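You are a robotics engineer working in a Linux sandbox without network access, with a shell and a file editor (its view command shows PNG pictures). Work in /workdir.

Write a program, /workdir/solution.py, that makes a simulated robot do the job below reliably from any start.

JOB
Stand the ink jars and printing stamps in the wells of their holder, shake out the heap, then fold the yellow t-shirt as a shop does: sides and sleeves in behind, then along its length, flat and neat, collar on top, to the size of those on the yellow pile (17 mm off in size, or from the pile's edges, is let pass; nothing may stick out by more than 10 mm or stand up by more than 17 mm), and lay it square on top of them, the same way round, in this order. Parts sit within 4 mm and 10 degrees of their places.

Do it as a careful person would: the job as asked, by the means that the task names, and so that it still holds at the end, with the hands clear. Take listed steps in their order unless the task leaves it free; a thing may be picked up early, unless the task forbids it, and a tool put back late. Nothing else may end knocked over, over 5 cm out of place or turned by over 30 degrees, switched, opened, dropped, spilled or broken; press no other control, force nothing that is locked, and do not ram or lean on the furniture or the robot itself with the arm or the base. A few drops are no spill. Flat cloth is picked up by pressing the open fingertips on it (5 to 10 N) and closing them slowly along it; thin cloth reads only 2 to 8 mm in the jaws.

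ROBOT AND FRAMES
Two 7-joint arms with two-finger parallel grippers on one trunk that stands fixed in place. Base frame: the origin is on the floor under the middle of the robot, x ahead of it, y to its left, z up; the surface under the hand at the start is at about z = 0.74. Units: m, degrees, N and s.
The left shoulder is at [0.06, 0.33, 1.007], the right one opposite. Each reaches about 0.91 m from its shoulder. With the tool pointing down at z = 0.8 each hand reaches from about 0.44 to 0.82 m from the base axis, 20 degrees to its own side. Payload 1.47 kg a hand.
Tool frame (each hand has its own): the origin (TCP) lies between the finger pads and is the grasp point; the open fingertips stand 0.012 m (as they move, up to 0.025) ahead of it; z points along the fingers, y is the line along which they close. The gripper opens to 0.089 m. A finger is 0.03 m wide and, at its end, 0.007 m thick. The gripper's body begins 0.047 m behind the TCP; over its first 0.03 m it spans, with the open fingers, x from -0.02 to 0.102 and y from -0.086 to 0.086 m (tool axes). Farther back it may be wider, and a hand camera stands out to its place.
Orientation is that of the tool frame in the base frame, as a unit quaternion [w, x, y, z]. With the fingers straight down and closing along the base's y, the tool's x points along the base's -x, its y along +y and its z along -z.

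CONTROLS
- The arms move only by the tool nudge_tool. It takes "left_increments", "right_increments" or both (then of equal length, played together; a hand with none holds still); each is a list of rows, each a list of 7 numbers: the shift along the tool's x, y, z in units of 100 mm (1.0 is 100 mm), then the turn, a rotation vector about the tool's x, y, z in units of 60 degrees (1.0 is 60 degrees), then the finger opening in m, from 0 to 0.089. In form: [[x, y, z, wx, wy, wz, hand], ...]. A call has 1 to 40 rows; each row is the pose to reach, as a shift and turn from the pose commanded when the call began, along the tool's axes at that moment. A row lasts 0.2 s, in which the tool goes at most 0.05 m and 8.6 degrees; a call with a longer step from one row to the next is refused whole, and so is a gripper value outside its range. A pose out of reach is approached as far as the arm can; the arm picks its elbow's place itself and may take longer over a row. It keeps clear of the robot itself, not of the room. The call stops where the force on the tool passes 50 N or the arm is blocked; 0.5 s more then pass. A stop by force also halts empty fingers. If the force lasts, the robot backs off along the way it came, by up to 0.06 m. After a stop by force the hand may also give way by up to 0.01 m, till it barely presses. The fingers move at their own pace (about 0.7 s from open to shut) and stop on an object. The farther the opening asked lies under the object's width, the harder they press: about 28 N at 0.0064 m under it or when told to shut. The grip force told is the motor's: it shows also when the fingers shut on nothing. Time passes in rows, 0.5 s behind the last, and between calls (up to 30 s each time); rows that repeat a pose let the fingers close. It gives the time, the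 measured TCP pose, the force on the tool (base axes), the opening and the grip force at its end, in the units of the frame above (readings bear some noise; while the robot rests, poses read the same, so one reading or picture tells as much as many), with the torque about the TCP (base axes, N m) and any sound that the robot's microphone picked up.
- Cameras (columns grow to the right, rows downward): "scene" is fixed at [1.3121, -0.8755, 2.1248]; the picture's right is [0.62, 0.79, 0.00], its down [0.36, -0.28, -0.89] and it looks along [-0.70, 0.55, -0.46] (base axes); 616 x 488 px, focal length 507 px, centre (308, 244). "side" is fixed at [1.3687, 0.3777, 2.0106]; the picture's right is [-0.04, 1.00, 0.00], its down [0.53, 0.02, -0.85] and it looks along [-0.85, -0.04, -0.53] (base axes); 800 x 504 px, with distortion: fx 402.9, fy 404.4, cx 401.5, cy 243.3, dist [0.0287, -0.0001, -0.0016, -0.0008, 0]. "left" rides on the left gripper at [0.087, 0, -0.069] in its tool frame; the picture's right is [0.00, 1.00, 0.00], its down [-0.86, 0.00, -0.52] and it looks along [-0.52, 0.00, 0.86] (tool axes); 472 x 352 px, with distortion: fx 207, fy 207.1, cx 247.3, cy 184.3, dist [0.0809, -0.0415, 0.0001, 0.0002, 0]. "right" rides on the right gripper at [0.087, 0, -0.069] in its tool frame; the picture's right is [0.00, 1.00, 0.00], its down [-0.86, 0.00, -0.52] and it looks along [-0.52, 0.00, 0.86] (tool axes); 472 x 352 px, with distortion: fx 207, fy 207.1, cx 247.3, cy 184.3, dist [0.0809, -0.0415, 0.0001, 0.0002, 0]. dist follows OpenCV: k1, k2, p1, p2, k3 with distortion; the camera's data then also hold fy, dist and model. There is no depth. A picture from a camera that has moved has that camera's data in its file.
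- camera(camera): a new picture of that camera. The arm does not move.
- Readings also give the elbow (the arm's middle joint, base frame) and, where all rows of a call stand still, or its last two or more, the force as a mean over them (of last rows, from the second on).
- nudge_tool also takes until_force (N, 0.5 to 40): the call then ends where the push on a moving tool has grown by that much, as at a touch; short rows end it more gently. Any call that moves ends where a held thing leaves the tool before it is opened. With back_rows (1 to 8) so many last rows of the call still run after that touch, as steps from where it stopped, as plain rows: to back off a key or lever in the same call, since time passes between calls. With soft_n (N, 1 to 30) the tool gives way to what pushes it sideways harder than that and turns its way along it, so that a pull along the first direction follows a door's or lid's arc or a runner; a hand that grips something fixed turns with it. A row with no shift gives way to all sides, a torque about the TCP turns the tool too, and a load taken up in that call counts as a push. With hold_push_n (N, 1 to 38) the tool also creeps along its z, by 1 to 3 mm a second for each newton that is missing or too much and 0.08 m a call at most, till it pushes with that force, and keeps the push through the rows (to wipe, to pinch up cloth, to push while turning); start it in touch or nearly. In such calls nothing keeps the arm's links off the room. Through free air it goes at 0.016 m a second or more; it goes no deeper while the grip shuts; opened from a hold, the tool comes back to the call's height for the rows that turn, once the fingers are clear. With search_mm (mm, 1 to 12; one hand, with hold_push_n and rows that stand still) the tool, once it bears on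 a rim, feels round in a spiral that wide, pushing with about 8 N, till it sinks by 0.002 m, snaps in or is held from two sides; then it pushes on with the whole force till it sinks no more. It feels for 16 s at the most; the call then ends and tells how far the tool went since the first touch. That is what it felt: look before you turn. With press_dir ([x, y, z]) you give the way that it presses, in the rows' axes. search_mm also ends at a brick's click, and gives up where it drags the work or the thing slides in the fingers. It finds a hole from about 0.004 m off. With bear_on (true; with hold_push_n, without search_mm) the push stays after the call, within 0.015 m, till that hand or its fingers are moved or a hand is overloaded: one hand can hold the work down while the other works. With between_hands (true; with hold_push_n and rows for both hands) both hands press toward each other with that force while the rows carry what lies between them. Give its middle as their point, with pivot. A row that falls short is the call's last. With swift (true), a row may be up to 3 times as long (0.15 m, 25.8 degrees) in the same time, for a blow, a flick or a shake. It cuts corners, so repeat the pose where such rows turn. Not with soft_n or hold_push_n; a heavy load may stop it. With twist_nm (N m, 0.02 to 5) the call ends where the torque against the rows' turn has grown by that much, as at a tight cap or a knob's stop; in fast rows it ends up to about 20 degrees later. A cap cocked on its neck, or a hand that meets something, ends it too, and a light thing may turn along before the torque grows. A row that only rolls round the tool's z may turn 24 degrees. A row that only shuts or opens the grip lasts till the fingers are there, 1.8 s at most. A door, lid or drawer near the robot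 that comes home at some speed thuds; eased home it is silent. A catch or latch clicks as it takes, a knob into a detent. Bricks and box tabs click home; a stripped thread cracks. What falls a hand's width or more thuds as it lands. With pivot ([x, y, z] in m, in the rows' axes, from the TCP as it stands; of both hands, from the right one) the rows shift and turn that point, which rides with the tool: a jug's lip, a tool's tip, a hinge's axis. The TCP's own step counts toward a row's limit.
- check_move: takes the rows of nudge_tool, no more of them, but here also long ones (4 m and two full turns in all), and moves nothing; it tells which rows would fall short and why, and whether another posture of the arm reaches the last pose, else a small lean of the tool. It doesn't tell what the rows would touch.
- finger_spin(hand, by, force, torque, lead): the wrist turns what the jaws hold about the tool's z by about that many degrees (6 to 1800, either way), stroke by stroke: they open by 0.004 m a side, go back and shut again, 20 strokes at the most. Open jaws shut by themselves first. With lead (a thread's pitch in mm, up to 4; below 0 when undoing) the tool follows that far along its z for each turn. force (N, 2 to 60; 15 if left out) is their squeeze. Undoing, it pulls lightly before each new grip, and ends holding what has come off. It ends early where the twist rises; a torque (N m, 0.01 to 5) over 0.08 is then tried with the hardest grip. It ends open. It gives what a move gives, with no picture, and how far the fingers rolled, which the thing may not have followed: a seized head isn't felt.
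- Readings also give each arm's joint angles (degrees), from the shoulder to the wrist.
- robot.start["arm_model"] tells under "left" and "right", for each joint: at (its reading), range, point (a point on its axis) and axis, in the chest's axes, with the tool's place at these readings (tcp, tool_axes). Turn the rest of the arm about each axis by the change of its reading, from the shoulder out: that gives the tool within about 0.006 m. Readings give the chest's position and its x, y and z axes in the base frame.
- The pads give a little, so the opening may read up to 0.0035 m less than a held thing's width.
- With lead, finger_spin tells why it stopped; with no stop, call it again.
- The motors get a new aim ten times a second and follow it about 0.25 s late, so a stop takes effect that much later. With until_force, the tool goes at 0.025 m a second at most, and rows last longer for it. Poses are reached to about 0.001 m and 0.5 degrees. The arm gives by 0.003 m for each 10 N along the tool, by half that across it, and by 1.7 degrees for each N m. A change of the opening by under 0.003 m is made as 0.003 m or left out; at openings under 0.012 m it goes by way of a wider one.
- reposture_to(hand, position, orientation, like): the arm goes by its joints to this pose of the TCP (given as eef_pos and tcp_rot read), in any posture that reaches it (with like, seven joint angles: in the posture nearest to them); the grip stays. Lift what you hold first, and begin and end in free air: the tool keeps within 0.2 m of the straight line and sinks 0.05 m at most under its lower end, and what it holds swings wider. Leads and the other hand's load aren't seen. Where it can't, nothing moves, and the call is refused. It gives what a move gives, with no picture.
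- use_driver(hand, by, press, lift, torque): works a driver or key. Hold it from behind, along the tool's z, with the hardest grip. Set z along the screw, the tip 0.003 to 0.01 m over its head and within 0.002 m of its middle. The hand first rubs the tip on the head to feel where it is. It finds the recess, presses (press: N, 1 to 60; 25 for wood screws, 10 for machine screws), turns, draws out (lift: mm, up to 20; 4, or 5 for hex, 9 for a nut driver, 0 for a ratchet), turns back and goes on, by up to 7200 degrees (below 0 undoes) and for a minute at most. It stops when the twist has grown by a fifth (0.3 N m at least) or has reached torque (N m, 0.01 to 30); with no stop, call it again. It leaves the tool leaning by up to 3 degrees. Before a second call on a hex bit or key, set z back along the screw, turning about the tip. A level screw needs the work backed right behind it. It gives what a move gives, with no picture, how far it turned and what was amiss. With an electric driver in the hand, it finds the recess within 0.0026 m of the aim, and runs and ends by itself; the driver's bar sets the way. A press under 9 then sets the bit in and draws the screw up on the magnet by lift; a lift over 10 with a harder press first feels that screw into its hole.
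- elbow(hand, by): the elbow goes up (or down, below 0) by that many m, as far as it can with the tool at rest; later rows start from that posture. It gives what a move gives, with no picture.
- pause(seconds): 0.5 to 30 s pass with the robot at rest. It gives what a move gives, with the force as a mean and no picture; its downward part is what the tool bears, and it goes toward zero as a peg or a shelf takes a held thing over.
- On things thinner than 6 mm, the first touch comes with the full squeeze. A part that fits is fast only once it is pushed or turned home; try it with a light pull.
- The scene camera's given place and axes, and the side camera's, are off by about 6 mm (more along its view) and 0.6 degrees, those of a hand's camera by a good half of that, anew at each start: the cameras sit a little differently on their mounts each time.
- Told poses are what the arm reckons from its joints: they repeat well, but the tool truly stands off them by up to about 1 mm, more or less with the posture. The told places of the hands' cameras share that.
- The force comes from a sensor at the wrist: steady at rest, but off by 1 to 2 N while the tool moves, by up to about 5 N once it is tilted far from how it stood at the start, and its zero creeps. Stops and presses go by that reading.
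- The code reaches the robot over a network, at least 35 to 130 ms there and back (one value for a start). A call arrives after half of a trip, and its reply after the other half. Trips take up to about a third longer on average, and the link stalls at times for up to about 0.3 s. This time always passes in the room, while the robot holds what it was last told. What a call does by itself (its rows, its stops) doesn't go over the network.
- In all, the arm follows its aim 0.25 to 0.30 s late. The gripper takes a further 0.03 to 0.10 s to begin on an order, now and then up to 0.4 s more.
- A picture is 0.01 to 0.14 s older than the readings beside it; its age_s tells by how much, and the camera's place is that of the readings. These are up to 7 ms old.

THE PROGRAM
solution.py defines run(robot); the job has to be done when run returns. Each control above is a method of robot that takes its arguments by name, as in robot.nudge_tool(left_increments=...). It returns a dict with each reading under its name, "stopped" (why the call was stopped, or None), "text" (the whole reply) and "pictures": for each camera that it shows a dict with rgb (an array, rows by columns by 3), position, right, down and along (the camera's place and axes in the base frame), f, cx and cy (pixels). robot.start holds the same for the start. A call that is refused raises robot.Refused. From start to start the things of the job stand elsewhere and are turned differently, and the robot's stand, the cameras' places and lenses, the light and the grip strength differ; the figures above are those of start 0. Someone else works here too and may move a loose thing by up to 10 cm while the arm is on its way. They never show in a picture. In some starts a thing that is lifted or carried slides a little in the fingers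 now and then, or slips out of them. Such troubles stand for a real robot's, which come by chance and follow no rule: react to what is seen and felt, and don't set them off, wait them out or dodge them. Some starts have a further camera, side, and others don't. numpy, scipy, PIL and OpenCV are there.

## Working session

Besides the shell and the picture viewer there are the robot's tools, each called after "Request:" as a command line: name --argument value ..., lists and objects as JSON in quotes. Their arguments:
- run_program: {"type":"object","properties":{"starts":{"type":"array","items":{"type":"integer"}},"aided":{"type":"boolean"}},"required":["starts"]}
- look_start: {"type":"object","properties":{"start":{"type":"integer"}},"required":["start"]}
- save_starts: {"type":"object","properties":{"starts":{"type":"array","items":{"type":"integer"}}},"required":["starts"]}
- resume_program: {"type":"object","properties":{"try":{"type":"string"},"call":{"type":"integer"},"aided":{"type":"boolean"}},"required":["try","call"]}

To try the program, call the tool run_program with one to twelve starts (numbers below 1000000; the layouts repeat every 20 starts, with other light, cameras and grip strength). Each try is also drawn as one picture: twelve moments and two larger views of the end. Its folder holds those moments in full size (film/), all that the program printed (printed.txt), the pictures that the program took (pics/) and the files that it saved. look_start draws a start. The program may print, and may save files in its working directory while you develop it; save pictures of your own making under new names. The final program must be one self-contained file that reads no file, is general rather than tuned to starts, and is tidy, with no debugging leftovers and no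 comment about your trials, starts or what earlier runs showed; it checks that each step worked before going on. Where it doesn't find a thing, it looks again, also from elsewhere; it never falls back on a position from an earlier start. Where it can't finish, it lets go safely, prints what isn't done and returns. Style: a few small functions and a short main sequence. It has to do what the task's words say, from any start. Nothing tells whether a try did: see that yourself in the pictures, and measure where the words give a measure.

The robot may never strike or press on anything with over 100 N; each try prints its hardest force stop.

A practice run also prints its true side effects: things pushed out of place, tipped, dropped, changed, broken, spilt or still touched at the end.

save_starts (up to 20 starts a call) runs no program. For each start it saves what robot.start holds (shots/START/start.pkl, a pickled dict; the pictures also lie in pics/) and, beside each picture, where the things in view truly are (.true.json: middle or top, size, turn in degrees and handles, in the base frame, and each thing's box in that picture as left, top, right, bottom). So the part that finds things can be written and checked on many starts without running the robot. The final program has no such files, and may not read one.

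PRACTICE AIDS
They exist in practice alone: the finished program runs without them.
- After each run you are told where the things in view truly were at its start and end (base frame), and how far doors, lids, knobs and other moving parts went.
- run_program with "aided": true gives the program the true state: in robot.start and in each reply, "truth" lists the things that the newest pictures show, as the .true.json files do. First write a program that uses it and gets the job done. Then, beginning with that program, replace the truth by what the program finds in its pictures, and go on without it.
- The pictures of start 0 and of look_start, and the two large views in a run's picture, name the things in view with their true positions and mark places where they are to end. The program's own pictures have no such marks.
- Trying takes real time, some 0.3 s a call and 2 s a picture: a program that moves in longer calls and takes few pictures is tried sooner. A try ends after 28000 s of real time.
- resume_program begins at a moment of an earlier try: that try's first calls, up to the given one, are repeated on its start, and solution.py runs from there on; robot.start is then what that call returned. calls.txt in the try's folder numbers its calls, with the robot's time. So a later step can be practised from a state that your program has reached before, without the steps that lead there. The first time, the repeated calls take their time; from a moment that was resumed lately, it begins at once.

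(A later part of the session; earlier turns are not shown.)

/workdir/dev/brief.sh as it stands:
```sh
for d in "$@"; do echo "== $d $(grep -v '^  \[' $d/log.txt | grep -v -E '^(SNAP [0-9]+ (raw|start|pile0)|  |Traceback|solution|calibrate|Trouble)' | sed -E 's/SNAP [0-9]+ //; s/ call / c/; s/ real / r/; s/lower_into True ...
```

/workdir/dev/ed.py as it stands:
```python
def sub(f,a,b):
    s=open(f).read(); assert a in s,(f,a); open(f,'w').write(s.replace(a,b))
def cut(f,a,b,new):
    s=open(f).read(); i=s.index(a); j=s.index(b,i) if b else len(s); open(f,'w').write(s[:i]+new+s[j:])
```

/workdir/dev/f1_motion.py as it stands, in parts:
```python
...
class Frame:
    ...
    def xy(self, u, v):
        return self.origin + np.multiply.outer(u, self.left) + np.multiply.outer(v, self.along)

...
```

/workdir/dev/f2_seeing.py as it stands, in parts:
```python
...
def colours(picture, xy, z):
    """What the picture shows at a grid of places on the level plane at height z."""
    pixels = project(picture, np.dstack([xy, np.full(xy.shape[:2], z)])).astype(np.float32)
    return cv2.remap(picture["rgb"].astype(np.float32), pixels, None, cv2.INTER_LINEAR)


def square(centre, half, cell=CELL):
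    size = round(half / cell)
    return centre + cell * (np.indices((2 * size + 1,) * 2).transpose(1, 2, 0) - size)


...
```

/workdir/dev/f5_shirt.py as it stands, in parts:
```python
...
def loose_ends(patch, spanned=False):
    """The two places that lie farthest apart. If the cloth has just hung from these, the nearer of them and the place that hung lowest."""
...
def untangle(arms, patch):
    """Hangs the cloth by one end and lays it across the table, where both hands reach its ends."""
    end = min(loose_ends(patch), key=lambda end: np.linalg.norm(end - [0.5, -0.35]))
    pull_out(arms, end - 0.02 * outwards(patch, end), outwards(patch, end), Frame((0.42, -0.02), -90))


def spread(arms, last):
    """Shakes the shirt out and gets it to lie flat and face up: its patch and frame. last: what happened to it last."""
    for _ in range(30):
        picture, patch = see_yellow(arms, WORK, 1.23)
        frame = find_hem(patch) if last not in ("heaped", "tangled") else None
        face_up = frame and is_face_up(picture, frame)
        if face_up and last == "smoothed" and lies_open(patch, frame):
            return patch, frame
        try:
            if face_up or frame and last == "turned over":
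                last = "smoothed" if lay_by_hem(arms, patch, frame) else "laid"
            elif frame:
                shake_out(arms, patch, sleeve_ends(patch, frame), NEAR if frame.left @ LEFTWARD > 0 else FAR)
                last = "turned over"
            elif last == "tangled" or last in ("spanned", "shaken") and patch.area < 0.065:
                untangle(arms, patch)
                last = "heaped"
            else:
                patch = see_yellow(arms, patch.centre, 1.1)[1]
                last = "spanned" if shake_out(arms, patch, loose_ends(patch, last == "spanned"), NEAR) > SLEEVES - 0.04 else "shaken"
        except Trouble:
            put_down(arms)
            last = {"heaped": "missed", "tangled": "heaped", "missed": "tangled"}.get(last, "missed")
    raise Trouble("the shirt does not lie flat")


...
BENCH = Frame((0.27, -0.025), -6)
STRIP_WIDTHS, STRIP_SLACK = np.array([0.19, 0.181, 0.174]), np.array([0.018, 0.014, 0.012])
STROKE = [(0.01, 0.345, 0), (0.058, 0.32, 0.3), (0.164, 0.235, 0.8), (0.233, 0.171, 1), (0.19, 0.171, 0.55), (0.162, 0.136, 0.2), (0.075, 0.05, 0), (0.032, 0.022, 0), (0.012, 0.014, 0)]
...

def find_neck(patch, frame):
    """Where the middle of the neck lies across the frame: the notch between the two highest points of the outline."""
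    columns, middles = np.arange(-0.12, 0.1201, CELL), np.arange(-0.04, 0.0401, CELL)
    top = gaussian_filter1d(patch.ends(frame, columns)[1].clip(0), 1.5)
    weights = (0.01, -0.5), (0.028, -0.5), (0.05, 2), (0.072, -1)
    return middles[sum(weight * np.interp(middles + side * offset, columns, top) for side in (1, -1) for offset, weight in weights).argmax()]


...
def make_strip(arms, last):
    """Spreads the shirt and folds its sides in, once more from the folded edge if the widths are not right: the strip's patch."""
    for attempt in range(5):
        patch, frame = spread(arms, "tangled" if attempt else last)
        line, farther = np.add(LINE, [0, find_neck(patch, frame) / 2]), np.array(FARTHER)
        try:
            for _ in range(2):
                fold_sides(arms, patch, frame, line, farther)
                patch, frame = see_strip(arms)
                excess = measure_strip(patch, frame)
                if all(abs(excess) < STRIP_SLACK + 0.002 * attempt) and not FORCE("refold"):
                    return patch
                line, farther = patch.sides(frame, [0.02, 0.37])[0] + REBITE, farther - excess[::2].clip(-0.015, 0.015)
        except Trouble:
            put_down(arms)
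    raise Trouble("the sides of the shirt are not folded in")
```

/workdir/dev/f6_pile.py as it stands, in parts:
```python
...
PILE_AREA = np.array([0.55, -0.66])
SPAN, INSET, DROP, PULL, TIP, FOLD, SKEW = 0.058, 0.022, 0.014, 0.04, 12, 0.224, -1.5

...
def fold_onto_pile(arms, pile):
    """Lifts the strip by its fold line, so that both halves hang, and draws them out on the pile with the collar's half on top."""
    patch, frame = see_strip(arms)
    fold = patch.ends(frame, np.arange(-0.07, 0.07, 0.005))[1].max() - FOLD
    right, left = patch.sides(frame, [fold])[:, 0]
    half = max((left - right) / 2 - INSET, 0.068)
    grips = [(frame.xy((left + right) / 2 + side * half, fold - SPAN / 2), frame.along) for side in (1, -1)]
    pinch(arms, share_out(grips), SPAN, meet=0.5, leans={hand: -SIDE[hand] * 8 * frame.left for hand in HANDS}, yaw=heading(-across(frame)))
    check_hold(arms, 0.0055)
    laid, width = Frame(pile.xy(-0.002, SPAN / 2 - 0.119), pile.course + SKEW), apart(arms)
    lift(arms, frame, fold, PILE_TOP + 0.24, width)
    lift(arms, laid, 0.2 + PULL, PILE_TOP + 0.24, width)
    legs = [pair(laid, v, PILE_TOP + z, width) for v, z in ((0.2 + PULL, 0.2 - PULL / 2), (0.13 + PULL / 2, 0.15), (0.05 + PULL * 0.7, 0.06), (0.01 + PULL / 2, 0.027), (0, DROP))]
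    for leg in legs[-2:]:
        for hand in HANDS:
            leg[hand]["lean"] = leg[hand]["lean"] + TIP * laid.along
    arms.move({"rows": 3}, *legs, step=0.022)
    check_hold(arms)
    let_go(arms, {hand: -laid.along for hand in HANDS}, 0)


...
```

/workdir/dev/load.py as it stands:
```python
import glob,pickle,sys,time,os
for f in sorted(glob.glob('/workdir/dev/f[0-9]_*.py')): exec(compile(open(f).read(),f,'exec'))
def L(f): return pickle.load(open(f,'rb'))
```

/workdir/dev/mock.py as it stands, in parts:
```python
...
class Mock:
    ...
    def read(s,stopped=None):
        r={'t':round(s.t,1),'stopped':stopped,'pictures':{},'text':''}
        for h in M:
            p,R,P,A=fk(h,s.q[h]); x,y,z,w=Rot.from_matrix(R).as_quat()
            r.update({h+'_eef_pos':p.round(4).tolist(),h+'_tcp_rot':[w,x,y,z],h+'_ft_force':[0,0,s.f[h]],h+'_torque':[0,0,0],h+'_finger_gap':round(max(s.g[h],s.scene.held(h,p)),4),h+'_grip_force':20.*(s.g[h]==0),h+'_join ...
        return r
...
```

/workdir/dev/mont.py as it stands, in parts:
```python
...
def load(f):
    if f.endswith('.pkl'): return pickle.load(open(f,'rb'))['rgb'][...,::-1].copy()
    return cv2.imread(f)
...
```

```bash
cd /workdir/dev; mkdir -p old/020b; cp f*.py old/020b/; python3 - <<'E'
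from ed import *
f='f5_shirt.py'
cut(f,'STRIP_WIDTHS, STRIP_SLACK','\n\ndef find_neck','''STRIP_WIDTHS, STRIP_SLACK = np.array([0.19, 0.18, 0.17]), np.array([0.017, 0.014, 0.012])
STROKE = [(0, 0.345, 0), (0.05, 0.31, 0.15), (0.135, 0.24, 0.35), (0.21, 0.198, 0.65), (0.27, 0.171, 1),
          (0.21, 0.171, 0.55), (0.162, 0.136, 0.12), (0.075, 0.05, 0), (0.032, 0.022, 0), (0.012, 0.014, 0)]
LINE, FARTHER, REBITE = (-0.07, -0.064), (0, -0.068), 0.03
''')
sub(f,'farther - excess[::2].clip(-0.015, 0.015)','farther - (1.5 * (excess[::2] + 0.006)).clip(-0.03, 0.03)')
sub(f,'''            if face_up or frame and last == "turned over":''','''            if face_up or frame and last in ("turned over", "shaken"):''')
sub(f,'''    end = min(loose_ends(patch), key=lambda end: np.linalg.norm(end - [0.5, -0.35]))''','''    end = max(loose_ends(patch), key=lambda end: end[1])''')
f='f6_pile.py'
sub(f,'0.224, -1.5','0.224, -0.8')
sub(f,'pile.xy(-0.002, SPAN','pile.xy(0.001, SPAN')
E
grep -n "def pull_out" -A8 f4_cloth.py; grep -n "untangle" ../runs/020_start*/log.txt | head; sh brief.sh ../runs/020_start14 ../runs/020_start15 ../runs/020_start18 | cut -c1-2500
```

```text
137:def pull_out(arms, place, out, frame, base=TABLE):
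138-    """Lifts the cloth by one place with the right hand, so that it hangs free, and draws it out along the frame."""
139-    pinch(arms, dict(right=(place - 0.013 * out, out)), 0.026, meet=0.5, base=base)
140-    path = [at(place, 1.24), at(frame.xy(0, 0.1), 1.24), at(frame.xy(0, 0.1), 1.09), at(frame.xy(0, 0.4), TABLE + 0.04)]
141-    arms.move(*(dict(right=dict(tip=tip)) for tip in path))
142-    check_hold(arms)
143-    put_down(arms)
../runs/020_start8/log.txt:116:TROUBLE untangle 100 a hand holds too little cloth
../runs/020_start8/log.txt:169:TROUBLE untangle 145 an arm fell short of its goal
== ../runs/020_start14 draw_taut 0.415|shake_out 0.415|A c33 0.771 r468|find_hem (0.529,-0.212,182.9)|is_face_up True|lay_by_hem True|B c48 0.771 r736|find_hem (0.693,-0.152,191.1)|is_face_up True|lies_open True|draw_taut 0.346|S c71 0.769 r1340|see_strip (patch,(0.261,-0.024,-6.1))|measure_strip [-0.017  -0.021 -0.014]|draw_taut 0.365|S c93 0.766 r1614|see_strip (patch,(0.273,-0.022,-7.9))|measure_strip [ 0.004 -0.008  0.003]|S c96 0.766 r1620|S c99 0.766 r1624|see_pile (0.477,-0.646,4.8)|place_beside (0.448,-0.297,4.8)|push c107 0.766 r1650|see_pile (0.444,-0.296,7.4)|push c110 0.766 r1656|see_strip (patch,(0.273,-0.022,-7.9))|P c128 0.811 r2067|P c131 0.811 r2070|square [ 0.092  0.104 -0.119  0.116]|FORCED redo|lies_square False|P c134 0.811 r2074|TROUBLE clear_pile 140 a hand holds too little cloth|put_down None|push c150 0.798 r2209|see_pile (0.483,-0.636,2.5)|push c153 0.798 r2214|put_down None|U c164 0.797 r2356|U c167 0.797 r2360|draw_taut 0.422|shake_out 0.422|A c185 0.793 r2581|find_hem None|put_down None|U c195 0.799 r2685|U c198 0.799 r2690|draw_taut 0.421|shake_out 0.421|A c215 0.795 r2902|find_hem None|put_down None|U c226 0.791 r3013|U c229 0.791 r3017|SystemError: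 time||
== ../runs/020_start15 draw_taut 0.422|shake_out 0.422|A c34 0.772 r470|find_hem (0.567,-0.165,187.0)|is_face_up True|lay_by_hem True|B c48 0.774 r647|find_hem (0.689,-0.153,188.8)|is_face_up True|lies_open True|draw_taut 0.349|S c69 0.774 r1125|see_strip (patch,(0.268,-0.023,-6.3))|measure_strip [-0.000 -0.013  0.007]|S c72 0.774 r1131|S c75 0.774 r1134|see_pile (0.658,-0.639,-9.7)|place_beside (0.576,-0.340,40.3)|push c83 0.774 r1159|see_pile (0.570,-0.344,45.0)|push c86 0.774 r1163|see_strip (patch,(0.268,-0.023,-6.3))|P c105 0.815 r1604|P c108 0.815 r1608|square [ 0.098  0.107 -0.119  0.119]|FORCED redo|lies_square False|P c111 0.815 r1611|TROUBLE clear_pile 115 a hand holds too little cloth|put_down None|push c125 0.816 r1852|see_pile (0.660,-0.644,-8.4)|push c128 0.816 r1857|push c131 0.816 r1862|push c134 0.816 r1867|put_down None|
== ../runs/020_start18 draw_taut 0.421|shake_out 0.421|A c33 0.782 r439|find_hem (0.561,-0.173,186.1)|is_face_up True|lay_by_hem True|B c47 0.772 r602|find_hem (0.687,-0.156,189.4)|is_face_up True|lies_open True|draw_taut 0.350|S c70 0.768 r1034|see_strip (patch,(0.255,-0.031,-5.7))|measure_strip [-0.017 -0.014 -0.009]|draw_taut 0.364|S c91 0.767 r1479|see_strip (patch,(0.265,-0.029,-6.3))|measure_strip [-0.013 -0.009 -0.005]|S c94 0.767 r1485|S c97 0.767 r1489|see_pile (0.485,-0.719,-17.3)|place_beside (0.483,-0.316,17.7)|push c105 0.767 r1521|see_pile (0.482,-0.317,20.7)|push c108 0.767 r1526|see_strip (patch,(0.265,-0.029,-6.3))|P c126 0.811 r1945|P c129 0.811 r1949|square [ 0.099  0.105 -0.122  0.118]|FORCED redo|lies_square False|P c132 0.811 r1953|put_down None|push c147 0.803 r2120|see_pile (0.481,-0.714,-19.2)|push c150 0.803 r2125|put_down None|U c160 0.79 r2270|U c163 0.79 r2273|draw_taut 0.422|shake_out 0.422|A c180 0.773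 r2468|find_hem None|A c183 0.773 r2472|TROUBLE shake_out 184 the left arm found no way: it found no way there; nothing moved|put_down None|badA c189 0.773 r2481|find_hem None|badA c192 0.773 r2485|draw_taut 0.421|shake_out 0.421|A c209 0.773 r2692|find_hem (0.550,-0.193,180.3)|is_face_up False|draw_taut 0.422|shake_out 0.422|A c225 0.787 r2882|find_hem (0.306,-0.190,0.5)|is_face_up True|lay_by_hem True|B c240 0.774 r3015|find_hem (0.271,-0.109,350.9)|is_face_up True|lies_open True|SystemError: spread again||
```

```bash
cd /workdir/dev; cat sheet.py; ls *.py | tr '\n' ' '; ls /tmp/*.py 2>/dev/null | tr '\n' ' '; grep -l "left the" ../runs/*/log.txt | tr '\n' ' '
```

```text
import sys, glob, os, pickle, cv2, numpy as np
sys.path.insert(0,'/workdir/dev')
exec(open('/workdir/dev/load.py').read())
def hmap(p, c, half=0.17, res=0.002, z0=0.735, z1=0.85):
    xy=np.asarray(c)+np.stack(np.meshgrid(np.arange(-half,half,res),np.arange(-half,half,res),indexing='ij'),-1)
    zs=np.arange(z0,z1,0.002); S=[]
    for z in zs:
        a,b=[np.log(colours(q,xy,z).sum(2)+20) for q in (p,p['mate'])]
        a,b=[cv2.GaussianBlur(t,(0,0),0.6)-cv2.GaussianBlur(t,(0,0),3) for t in (a,b)]
        G=lambda t:cv2.GaussianBlur(t,(0,0),2.6)
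        S.append(G(a*b)/np.sqrt(G(a*a)*G(b*b)+1e-9))
    S=gaussian_filter1d(np.array(S),0.8,axis=0); h=cv2.medianBlur(zs[S.argmax(0)].astype(np.float32),5)
    return xy,h,S.max(0)
def tile(f,size=340):
    p=L(f); T=[]
    if 'raw' in f: 
        im=p['rgb'][...,::-1]; T=[cv2.resize(im,(int(size*im.shape[1]/im.shape[0]),size),interpolation=cv2.INTER_AREA)]
    else:
        t=p.get('truth'); half=float(os.environ.get('H',0.24))
        c=t['centre'][:2] if t and not ('pile0' in f or 'near' in f) else (p['position']+p['along']*(0.76-p['position'][2])/p['along'][2])[:2]
        z=t['centre'][2]+0.005 if t else 0.75
        res=2*half/size; xy=np.asarray(c)+np.stack(np.meshgrid(*[np.arange(size)*res-half]*2,indexing='ij'),-1)
        im=colours(p,xy,z); im=(im*min(2,200/np.percentile(im[...,0],97))).clip(0,255).astype(np.uint8)[...,::-1].copy()
        if t:
            for q,col in zip(t['own_corners']+[t['neck']],[(0,0,255),(255,0,255),(255,0,0),(255,255,0),(255,255,255)]): cv2.circle(im,(int((q[1]-c[1]+half)/res),int((q[0]-c[0]+half)/res)),3,col,1)
            cv2.putText(im,'%.3f'%t['top_z'],(3,size-5),0,0.42,(255,255,255),1)
        T=[im]
        if 'mate' in p and not os.environ.get('NOH'):
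            xy,h,q=hmap(p,c,half); r,g,b=colours(p,xy,z).transpose(2,0,1); m=(r-b>0.42*r+4)
            base=0.782 if t and t['centre'][2]>0.775 else 0.74
            v=cv2.applyColorMap(((h-base)/0.05*255).clip(0,255).astype(np.uint8),cv2.COLORMAP_TURBO); v[~m]=0
            v=cv2.resize(v,(size,size)); k=cv2.erode(m.astype(np.uint8),np.ones((7,7)))>0
            if k.any(): cv2.putText(v,'p10/50/90/99 '+' '.join('%d'%(1000*(x-base)) for x in np.percentile(h[k],[10,50,90,99])),(3,size-5),0,0.42,(255,255,255),1)
            T.append(v)
    im=np.hstack(T); cv2.putText(im,f.split('/')[-2].split('start')[-1]+' '+os.path.basename(f)[5:-4],(3,12),0,0.42,(255,255,255),1); return im
if __name__=='__main__':
    out,size,W=sys.argv[1],int(sys.argv[2]),int(sys.argv[3]); rows=[[]]
    for f in sys.argv[4:]:
        if f=='/': rows.append([]); continue
        im=tile(f,size)
        if sum(t.shape[1] for t in rows[-1])+im.shape[1]>W: rows.append([])
        rows[-1].append(im)
    rows=[np.hstack(r) for r in rows if r]; W=max(r.shape[1] for r in rows)
    cv2.imwrite(out,np.vstack([cv2.copyMakeBorder(r,0,0,0,W-r.shape[1],0) for r in rows]))
base.py c1_motion.py c2_vision.py c3_cloth.py c4_pile.py c5_parts.py d0_dev.py e1.py e10.py e11.py e12.py e13.py e14.py e2.py e3.py e4.py e5.py e6.py e7.py e8.py e9.py ed.py f1_motion.py f2_seeing.py f3_parts.py f4_cloth.py f5_shirt.py f6_pile.py f7_main.py kin.py load.py m2.py m3.py m4.py m5.py meas.py mk.py mock.py mont.py old_c3_007.py omont.py pk.py seatlog.py sheet.py t1.py t2.py t3.py t4.py t5.py t6.py t7.py /tmp/a.py /tmp/e.py /tmp/q.py /tmp/t.py ../runs/007_start15/log.txt ../runs/007_start4/log.txt ../runs/008_start1/log.txt ../runs/008_start3/log.txt ../runs/012_start14/log.txt ../runs/013_start9/log.txt ../runs/015_start1/log.txt ../runs/015_start17/log.txt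 ../runs/016_start1/log.txt ../runs/016_start2/log.txt ../runs/017_start16/log.txt ../runs/017_start3/log.txt ../runs/020_start8/log.txt 
```

```bash
cd /workdir/dev; cat t7.py; for d in 007_start15 007_start4 008_start1 008_start3 012_start14 013_start9 015_start1 015_start17 016_start1 016_start2 017_start16 017_start3; do echo "== $d"; grep -B1 "left the" ../runs/$d/log.txt | grep -v TEXT | grep -v '^--' | cut -c1-170; done
```

```text
exec(open('/workdir/dev/load.py').read())
ims=[]
for d in sorted(glob.glob('/workdir/runs/012_*')):
  for i,f in enumerate(sorted(glob.glob(d+'/*rawo*.pkl'))):
    p=L(f); T=[x for x in p['all'] if x['name']=='ink holder'][0]; true=Frame(T['centre'][:2],T['yaw']+90)
    (g,sc),=search(p,HOLDER,true.origin,0.28,true.course+np.arange(-24,25,3))
    if sc<0.4: print(f[-32:],'holder',round(sc,2),T); ims.append(p['rgb']); continue
    g,dz=refine(p,HOLDER,g,True); p['position']=p['position']-at(g.origin-true.origin,dz)
    T=np.array([x['centre'] for x in p['all'] if x['name']=='printing stamp']); u,v=true.uv(T[:,:2]); free=T[abs(u)>0.04]
    o=''; bad=False; F=search(p,OUTLINE['stamp'],true.xy(-0.058,0),0.26,TURNS['stamp'],9)
    for fr,s in F:
        u,v=true.uv(fr.origin)
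        if s<0.3 or not(abs(u)>0.045 or abs(v)>0.16): continue
        k=colour(p,fr.origin,0.78); b=np.median([colour(p,fr.xy(u,v),0.76,0.002) for u in (-.015,.015) for v in (-.015,.015)],0)
        t=len(free) and np.linalg.norm(free[:,:2]-fr.origin,axis=1).min()<0.006
        if t or k[0]>1.15*k[2]: o+=' %s%.2f:%.2f,%.2f,%.2f'%('T' if t else 'f',s,k[0]/k[2],k[0]/k[2]/(b[0]/b[2]),k[1]/b[1])
    if o and i in(0,2) or 'f' in o: print(d[-2:],i,len(free),o)
    if i==2 and d[-2:] in('10','12'): ims.append(p['rgb'])
cv2.imwrite('/workdir/v/a.png',np.hstack(ims[:3])[...,::-1])
== 007_start15
  [11 16s t=30.8 ] L[0.42,0.058,1.104] g0.0026 F[0.0,-1.4,-0.6] q[36,-4,1,99,0,86,127] R[0.42,-0.458,1.104] g0.0006 F[0.6,1.5,-0.6] q[3,-20,-18,113,-6,86,-104]
  [12 38s t=35.4 stopped in row 21 (right hand): the held thing left the tool; the comm] L[0.296,0.056,0.783] g0.0026 F[0.3,0.0,0.3] q[41,1,9,152,-1,27,140] R[0.296,-0.45
    raise Trouble(self.state["stopped"] or "an arm fell short of its goal")
<run_path>.Trouble: stopped in row 21 (right hand): the held thing left the tool; the commanded pose is now the measured one
== 007_start4
  [8 21s t=18.5 ] L[0.263,-0.059,0.768] g0.0023 F[0.6,0.6,3.8] q[46,16,16,135,-8,30,70] R[0.374,-0.22,0.77] g0.0015 F[0.2,0.2,2.4] q[17,-1,2,157,1,23,-14]
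  [9 53s t=21.9 stopped in row 14 (right hand): the held thing left the tool; the comm] L[0.412,-0.096,1.124] g0.0023 F[-0.1,0.0,-0.3] q[38,10,11,81,4,82,135] R[0.419,-0.
    raise Trouble(self.state["stopped"] or "an arm fell short of its goal")
<run_path>.Trouble: stopped in row 14 (right hand): the held thing left the tool; the commanded pose is now the measured one
== 008_start1
  [10 50s t=28.4 ] L[0.412,-0.097,1.143] g0.0032 F[0.7,-0.3,-0.6] q[53,12,-6,76,8,86,-44] R[0.409,-0.302,1.145] g0.0047 F[0.2,0.3,-0.1] q[3,-23,-4,111,8,92,-90]
  [11 78s t=33.9 stopped in row 22 (right hand): the held thing left the tool; the comm] L[0.41,0.028,1.145] g0.0032 F[0.3,0.0,-0.8] q[48,-3,-8,91,1,90,-50] R[0.41,-0.427
== 008_start3
  [10 60s t=28.7 ] L[0.409,-0.098,1.143] g0.004 F[0.1,-0.1,-0.4] q[44,11,5,76,5,86,-41] R[0.41,-0.304,1.145] g0.0036 F[-0.1,0.2,-0.3] q[0,-22,-2,110,9,93,-91]
  [11 85s t=34.4 stopped in row 22 (right hand): the held thing left the tool; the comm] L[0.409,0.03,1.144] g0.004 F[0.2,-0.1,-0.4] q[38,-3,1,91,2,90,-50] R[0.41,-0.43,1
== 012_start14
gap 0.0449
  [18 2s t=34.7 stopped in row 5 (left hand): the held thing left the tool; the comman] L[0.386,0.246,0.836] g0.0 F[-0.1,0.3,0.7] q[23,-13,-9,154,-3,38,17]
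    raise Trouble(stopped or "an arm fell short of its goal")
<run_path>.Trouble: stopped in row 5 (left hand): the held thing left the tool; the commanded pose is now the measured one
== 013_start9
  [54 1s t=97.3 ] L[0.315,0.1288,0.8076] g0.0446 F[0.0,-0.4,-1.4] T[0.08,-0.01,-0.01] q[32,-10,6,158,2,32,37]
  [55 2s t=98.6 stopped in row 4 (left hand): the held thing left the tool; the comman] L[0.3202,0.1806,0.8404] g0.0 F[-0.4,0.0,-0.1] T[0.02,-0.06,0.01] q[29,-21,1,161,1,
TROUBLE seat 55 stopped in row 4 (left hand): the held thing left the tool; the commanded pose is now the measured one
== 015_start1
  [40 2s t=64.4 ] L[0.5142,0.1326,0.796] g0.0235 F[0.2,0.3,0.3] T[-0.04,0.04,0.01] q[-4,22,28,122,-16,39,34]
  [41 3s t=66.1 stopped in row 6 (left hand): the held thing left the tool; the comman] L[0.5076,0.226,0.8311] g0.0 F[-0.2,-0.4,-0.2] T[0.06,-0.04,0.0] q[-14,11,27,129,-7
TROUBLE seat 41 stopped in row 6 (left hand): the held thing left the tool; the commanded pose is now the measured one
== 015_start17
take_shoulders (0.0514,0.3511)
  [295 21s t=477.4 stopped in row 4 (left hand): the held thing left the tool; the comman] L[0.3307,-0.1279,0.8683] g0.0 F[-0.5,-0.7,0.1] T[0.08,-0.07,0.03] q[23,14,36,12
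TROUBLE lay_on_pile 295 stopped in row 4 (left hand): the held thing left the tool; the commanded pose is now the measured one
    raise Trouble(stopped or "an arm fell short of its goal")
<run_path>.Trouble: stopped in row 4 (left hand): the held thing left the tool; the commanded pose is now the measured one
== 016_start1
  [68 3s t=110.4 ] L[0.45,0.1266,0.8074] g0.0447 F[0.2,0.0,0.2] T[0.01,0.03,0.01] q[17,10,10,135,-3,36,29]
  [69 2s t=111.9 stopped in row 5 (left hand): the held thing left the tool; the comman] L[0.4475,0.2085,0.8438] g0.0 F[0.4,-0.5,0.2] T[0.09,0.05,0.02] q[11,-1,6,140,0,40
TROUBLE seat 69 stopped in row 5 (left hand): the held thing left the tool; the commanded pose is now the measured one
== 016_start2
  [71 2s t=117.4 ] L[0.4506,0.129,0.8084] g0.0447 F[0.1,0.5,0.0] T[-0.08,0.03,-0.01] q[17,10,10,135,-3,36,30]
  [72 2s t=119.0 stopped in row 6 (left hand): the held thing left the tool; the comman] L[0.4501,0.2162,0.8432] g0.0 F[0.0,0.1,-0.2] T[-0.03,0.0,-0.01] q[11,-1,5,140,0,4
TROUBLE seat 72 stopped in row 6 (left hand): the held thing left the tool; the commanded pose is now the measured one
== 017_start16
  [21 2s t=42.8 ] L[0.3841,0.141,0.8082] g0.0447 F[0.6,-0.1,-0.8] T[0.01,0.09,0.0] q[30,-1,1,148,0,33,30]
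  [22 2s t=44.5 stopped in row 5 (left hand): the held thing left the tool; the comman] L[0.3859,0.2155,0.8433] g0.0 F[1.2,-0.1,0.0] T[0.01,0.17,-0.01] q[24,-12,-5,152,-2
TROUBLE seat 22 stopped in row 5 (left hand): the held thing left the tool; the commanded pose is now the measured one
== 017_start3
  [21 2s t=41.5 ] L[0.3833,0.1397,0.8078] g0.0448 F[0.1,0.1,-0.9] T[-0.01,0.03,-0.01] q[29,-1,1,148,0,33,30]
  [22 3s t=43.8 stopped in row 7 (left hand): the held thing left the tool; the comman] L[0.3869,0.2446,0.8429] g0.0131 F[0.2,0.0,0.1] T[0.01,0.04,-0.01] q[22,-13,-7,154,
TROUBLE seat 22 stopped in row 7 (left hand): the held thing left the tool; the commanded pose is now the measured one
  [95 2s t=149.3 ] L[0.4507,0.1282,0.8075] g0.0448 F[0.0,0.1,-0.9] T[-0.01,0.01,0.0] q[18,10,10,135,-3,36,30]
  [96 2s t=151.0 stopped in row 6 (left hand): the held thing left the tool; the comman] L[0.4494,0.2291,0.8433] g0.0 F[-0.3,-0.5,-0.1] T[0.06,-0.02,-0.01] q[10,-1,4,141,
TROUBLE seat 96 stopped in row 6 (left hand): the held thing left the tool; the commanded pose is now the measured one
```

```bash
cd /workdir/dev; ls ../runs/015_start1/*rawpart* ../runs/015_start1/*rawbad* ../runs/017_start3/*rawbad* ../runs/016_start1/*rawbad* ../runs/016_start2/*rawbad* ../runs/017_start16/*rawbad* 2>/dev/null | tr '\n' ' '; python3 - <<'E'
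exec(open('/workdir/dev/load.py').read())
ims=[]
for d in ['015_start1','017_start3','016_start1','016_start2','017_start16','013_start9']:
    fs=sorted(glob.glob(f'/workdir/runs/{d}/*rawbad*.pkl'))
    if not fs: continue
    p=L(fs[0]); v=colours(p,square(np.array([0.44,0.19]),0.2,0.001),0.775)[:,60:340]
    ims.append((v*min(2,220/np.percentile(v,98))).clip(0,255).astype(np.uint8))
    print(d,[(x['name'][-5:],x['centre'],x['tilt']) for x in p['all'] if x['name'][-3:] in('jar','amp')])
cv2.imwrite('/workdir/v/a.png',np.hstack(ims)[...,::-1])
E
```

```text
../runs/015_start1/shot_008_rawpart.pkl ../runs/015_start1/shot_009_rawpart.pkl ../runs/015_start1/shot_010_rawpart.pkl ../runs/015_start1/shot_011_rawbadpart.pkl ../runs/015_start1/shot_012_rawbadpart.pkl ../runs/015_start1/shot_013_rawbadpart.pkl ../runs/015_start1/shot_014_rawbadpart.pkl ../runs/015_start1/shot_015_rawpart.pkl ../runs/015_start1/shot_016_rawpart.pkl ../runs/015_start1/shot_017_rawpart.pkl ../runs/015_start1/shot_018_rawpart.pkl ../runs/015_start1/shot_019_rawpart.pkl ../runs/015_start1/shot_020_rawpart.pkl ../runs/015_start1/shot_021_rawpart.pkl ../runs/015_start1/shot_022_rawpart.pkl ../runs/015_start1/shot_023_rawpart.pkl ../runs/015_start1/shot_024_rawpart.pkl ../runs/015_start1/shot_025_rawpart.pkl ../runs/016_start1/shot_015_rawbadpart.pkl ../runs/016_start1/shot_016_rawbadpart.pkl ../runs/016_start1/shot_017_rawbadpart.pkl ../runs/016_start1/shot_018_rawbadpart.pkl ../runs/016_start1/shot_022_rawbadpart.pkl ../runs/016_start1/shot_023_rawbadpart.pkl ../runs/016_start1/shot_024_rawbadpart.pkl ../runs/016_start1/shot_025_rawbadpart.pkl ../runs/016_start1/shot_026_rawbadpart.pkl ../runs/016_start1/shot_027_rawbadpart.pkl ../runs/016_start1/shot_028_rawbadpart.pkl ../runs/016_start1/shot_029_rawbadpart.pkl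 ../runs/016_start1/shot_030_rawbadpart.pkl ../runs/016_start1/shot_031_rawbadpart.pkl ../runs/016_start1/shot_032_rawbadpart.pkl ../runs/016_start1/shot_033_rawbadpart.pkl ../runs/016_start1/shot_034_rawbadpart.pkl ../runs/016_start1/shot_035_rawbadpart.pkl ../runs/016_start1/shot_036_rawbadpart.pkl ../runs/016_start1/shot_037_rawbadpart.pkl ../runs/016_start2/shot_015_rawbadpart.pkl ../runs/016_start2/shot_016_rawbadpart.pkl ../runs/017_start16/shot_007_rawbadpart.pkl ../runs/017_start16/shot_008_rawbadpart.pkl ../runs/017_start3/shot_007_rawbadpart.pkl ../runs/017_start3/shot_008_rawbadpart.pkl ../runs/017_start3/shot_009_rawbadpart.pkl ../runs/017_start3/shot_017_rawbadpart.pkl ../runs/017_start3/shot_018_rawbadpart.pkl ../runs/017_start3/shot_019_rawbadpart.pkl 015_start1 [('k jar', [0.315, 0.128, 0.775], 0), ('k jar', [0.384, 0.247, 0.781], 0), ('k jar', [0.451, 0.128, 0.775], 0), ('stamp', [0.514, 0.175, 0.767], 0), ('stamp', [0.572, 0.133, 0.767], 0)]
017_start3 [('k jar', [0.315, 0.128, 0.775], 0), ('k jar', [0.386, 0.245, 0.781], 0), ('k jar', [0.451, 0.128, 0.775], 0), ('stamp', [0.516, 0.133, 0.767], 0), ('stamp', [0.572, 0.133, 0.767], 0)]
016_start1 [('k jar', [0.315, 0.128, 0.775], 0), ('k jar', [0.386, 0.246, 0.781], 0), ('k jar', [0.443, 0.18, 0.767], 89), ('stamp', [0.507, 0.245, 0.773], 0), ('stamp', [0.561, 0.246, 0.773], 0)]
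016_start2 [('k jar', [0.315, 0.128, 0.775], 0), ('k jar', [0.387, 0.246, 0.781], 0), ('k jar', [0.452, 0.177, 0.775], 0), ('stamp', [0.508, 0.245, 0.773], 0), ('stamp', [0.561, 0.245, 0.773], 0)]
017_start16 [('k jar', [0.315, 0.128, 0.775], 0), ('k jar', [0.386, 0.185, 0.775], 0), ('k jar', [0.451, 0.128, 0.775], 0), ('stamp', [0.516, 0.133, 0.767], 0), ('stamp', [0.572, 0.133, 0.767], 0)]
013_start9 [('k jar', [0.316, 0.127, 0.775], 0), ('k jar', [0.386, 0.246, 0.781], 0), ('k jar', [0.451, 0.128, 0.775], 0), ('stamp', [0.507, 0.247, 0.773], 0), ('stamp', [0.56, 0.246, 0.773], 0)]
```

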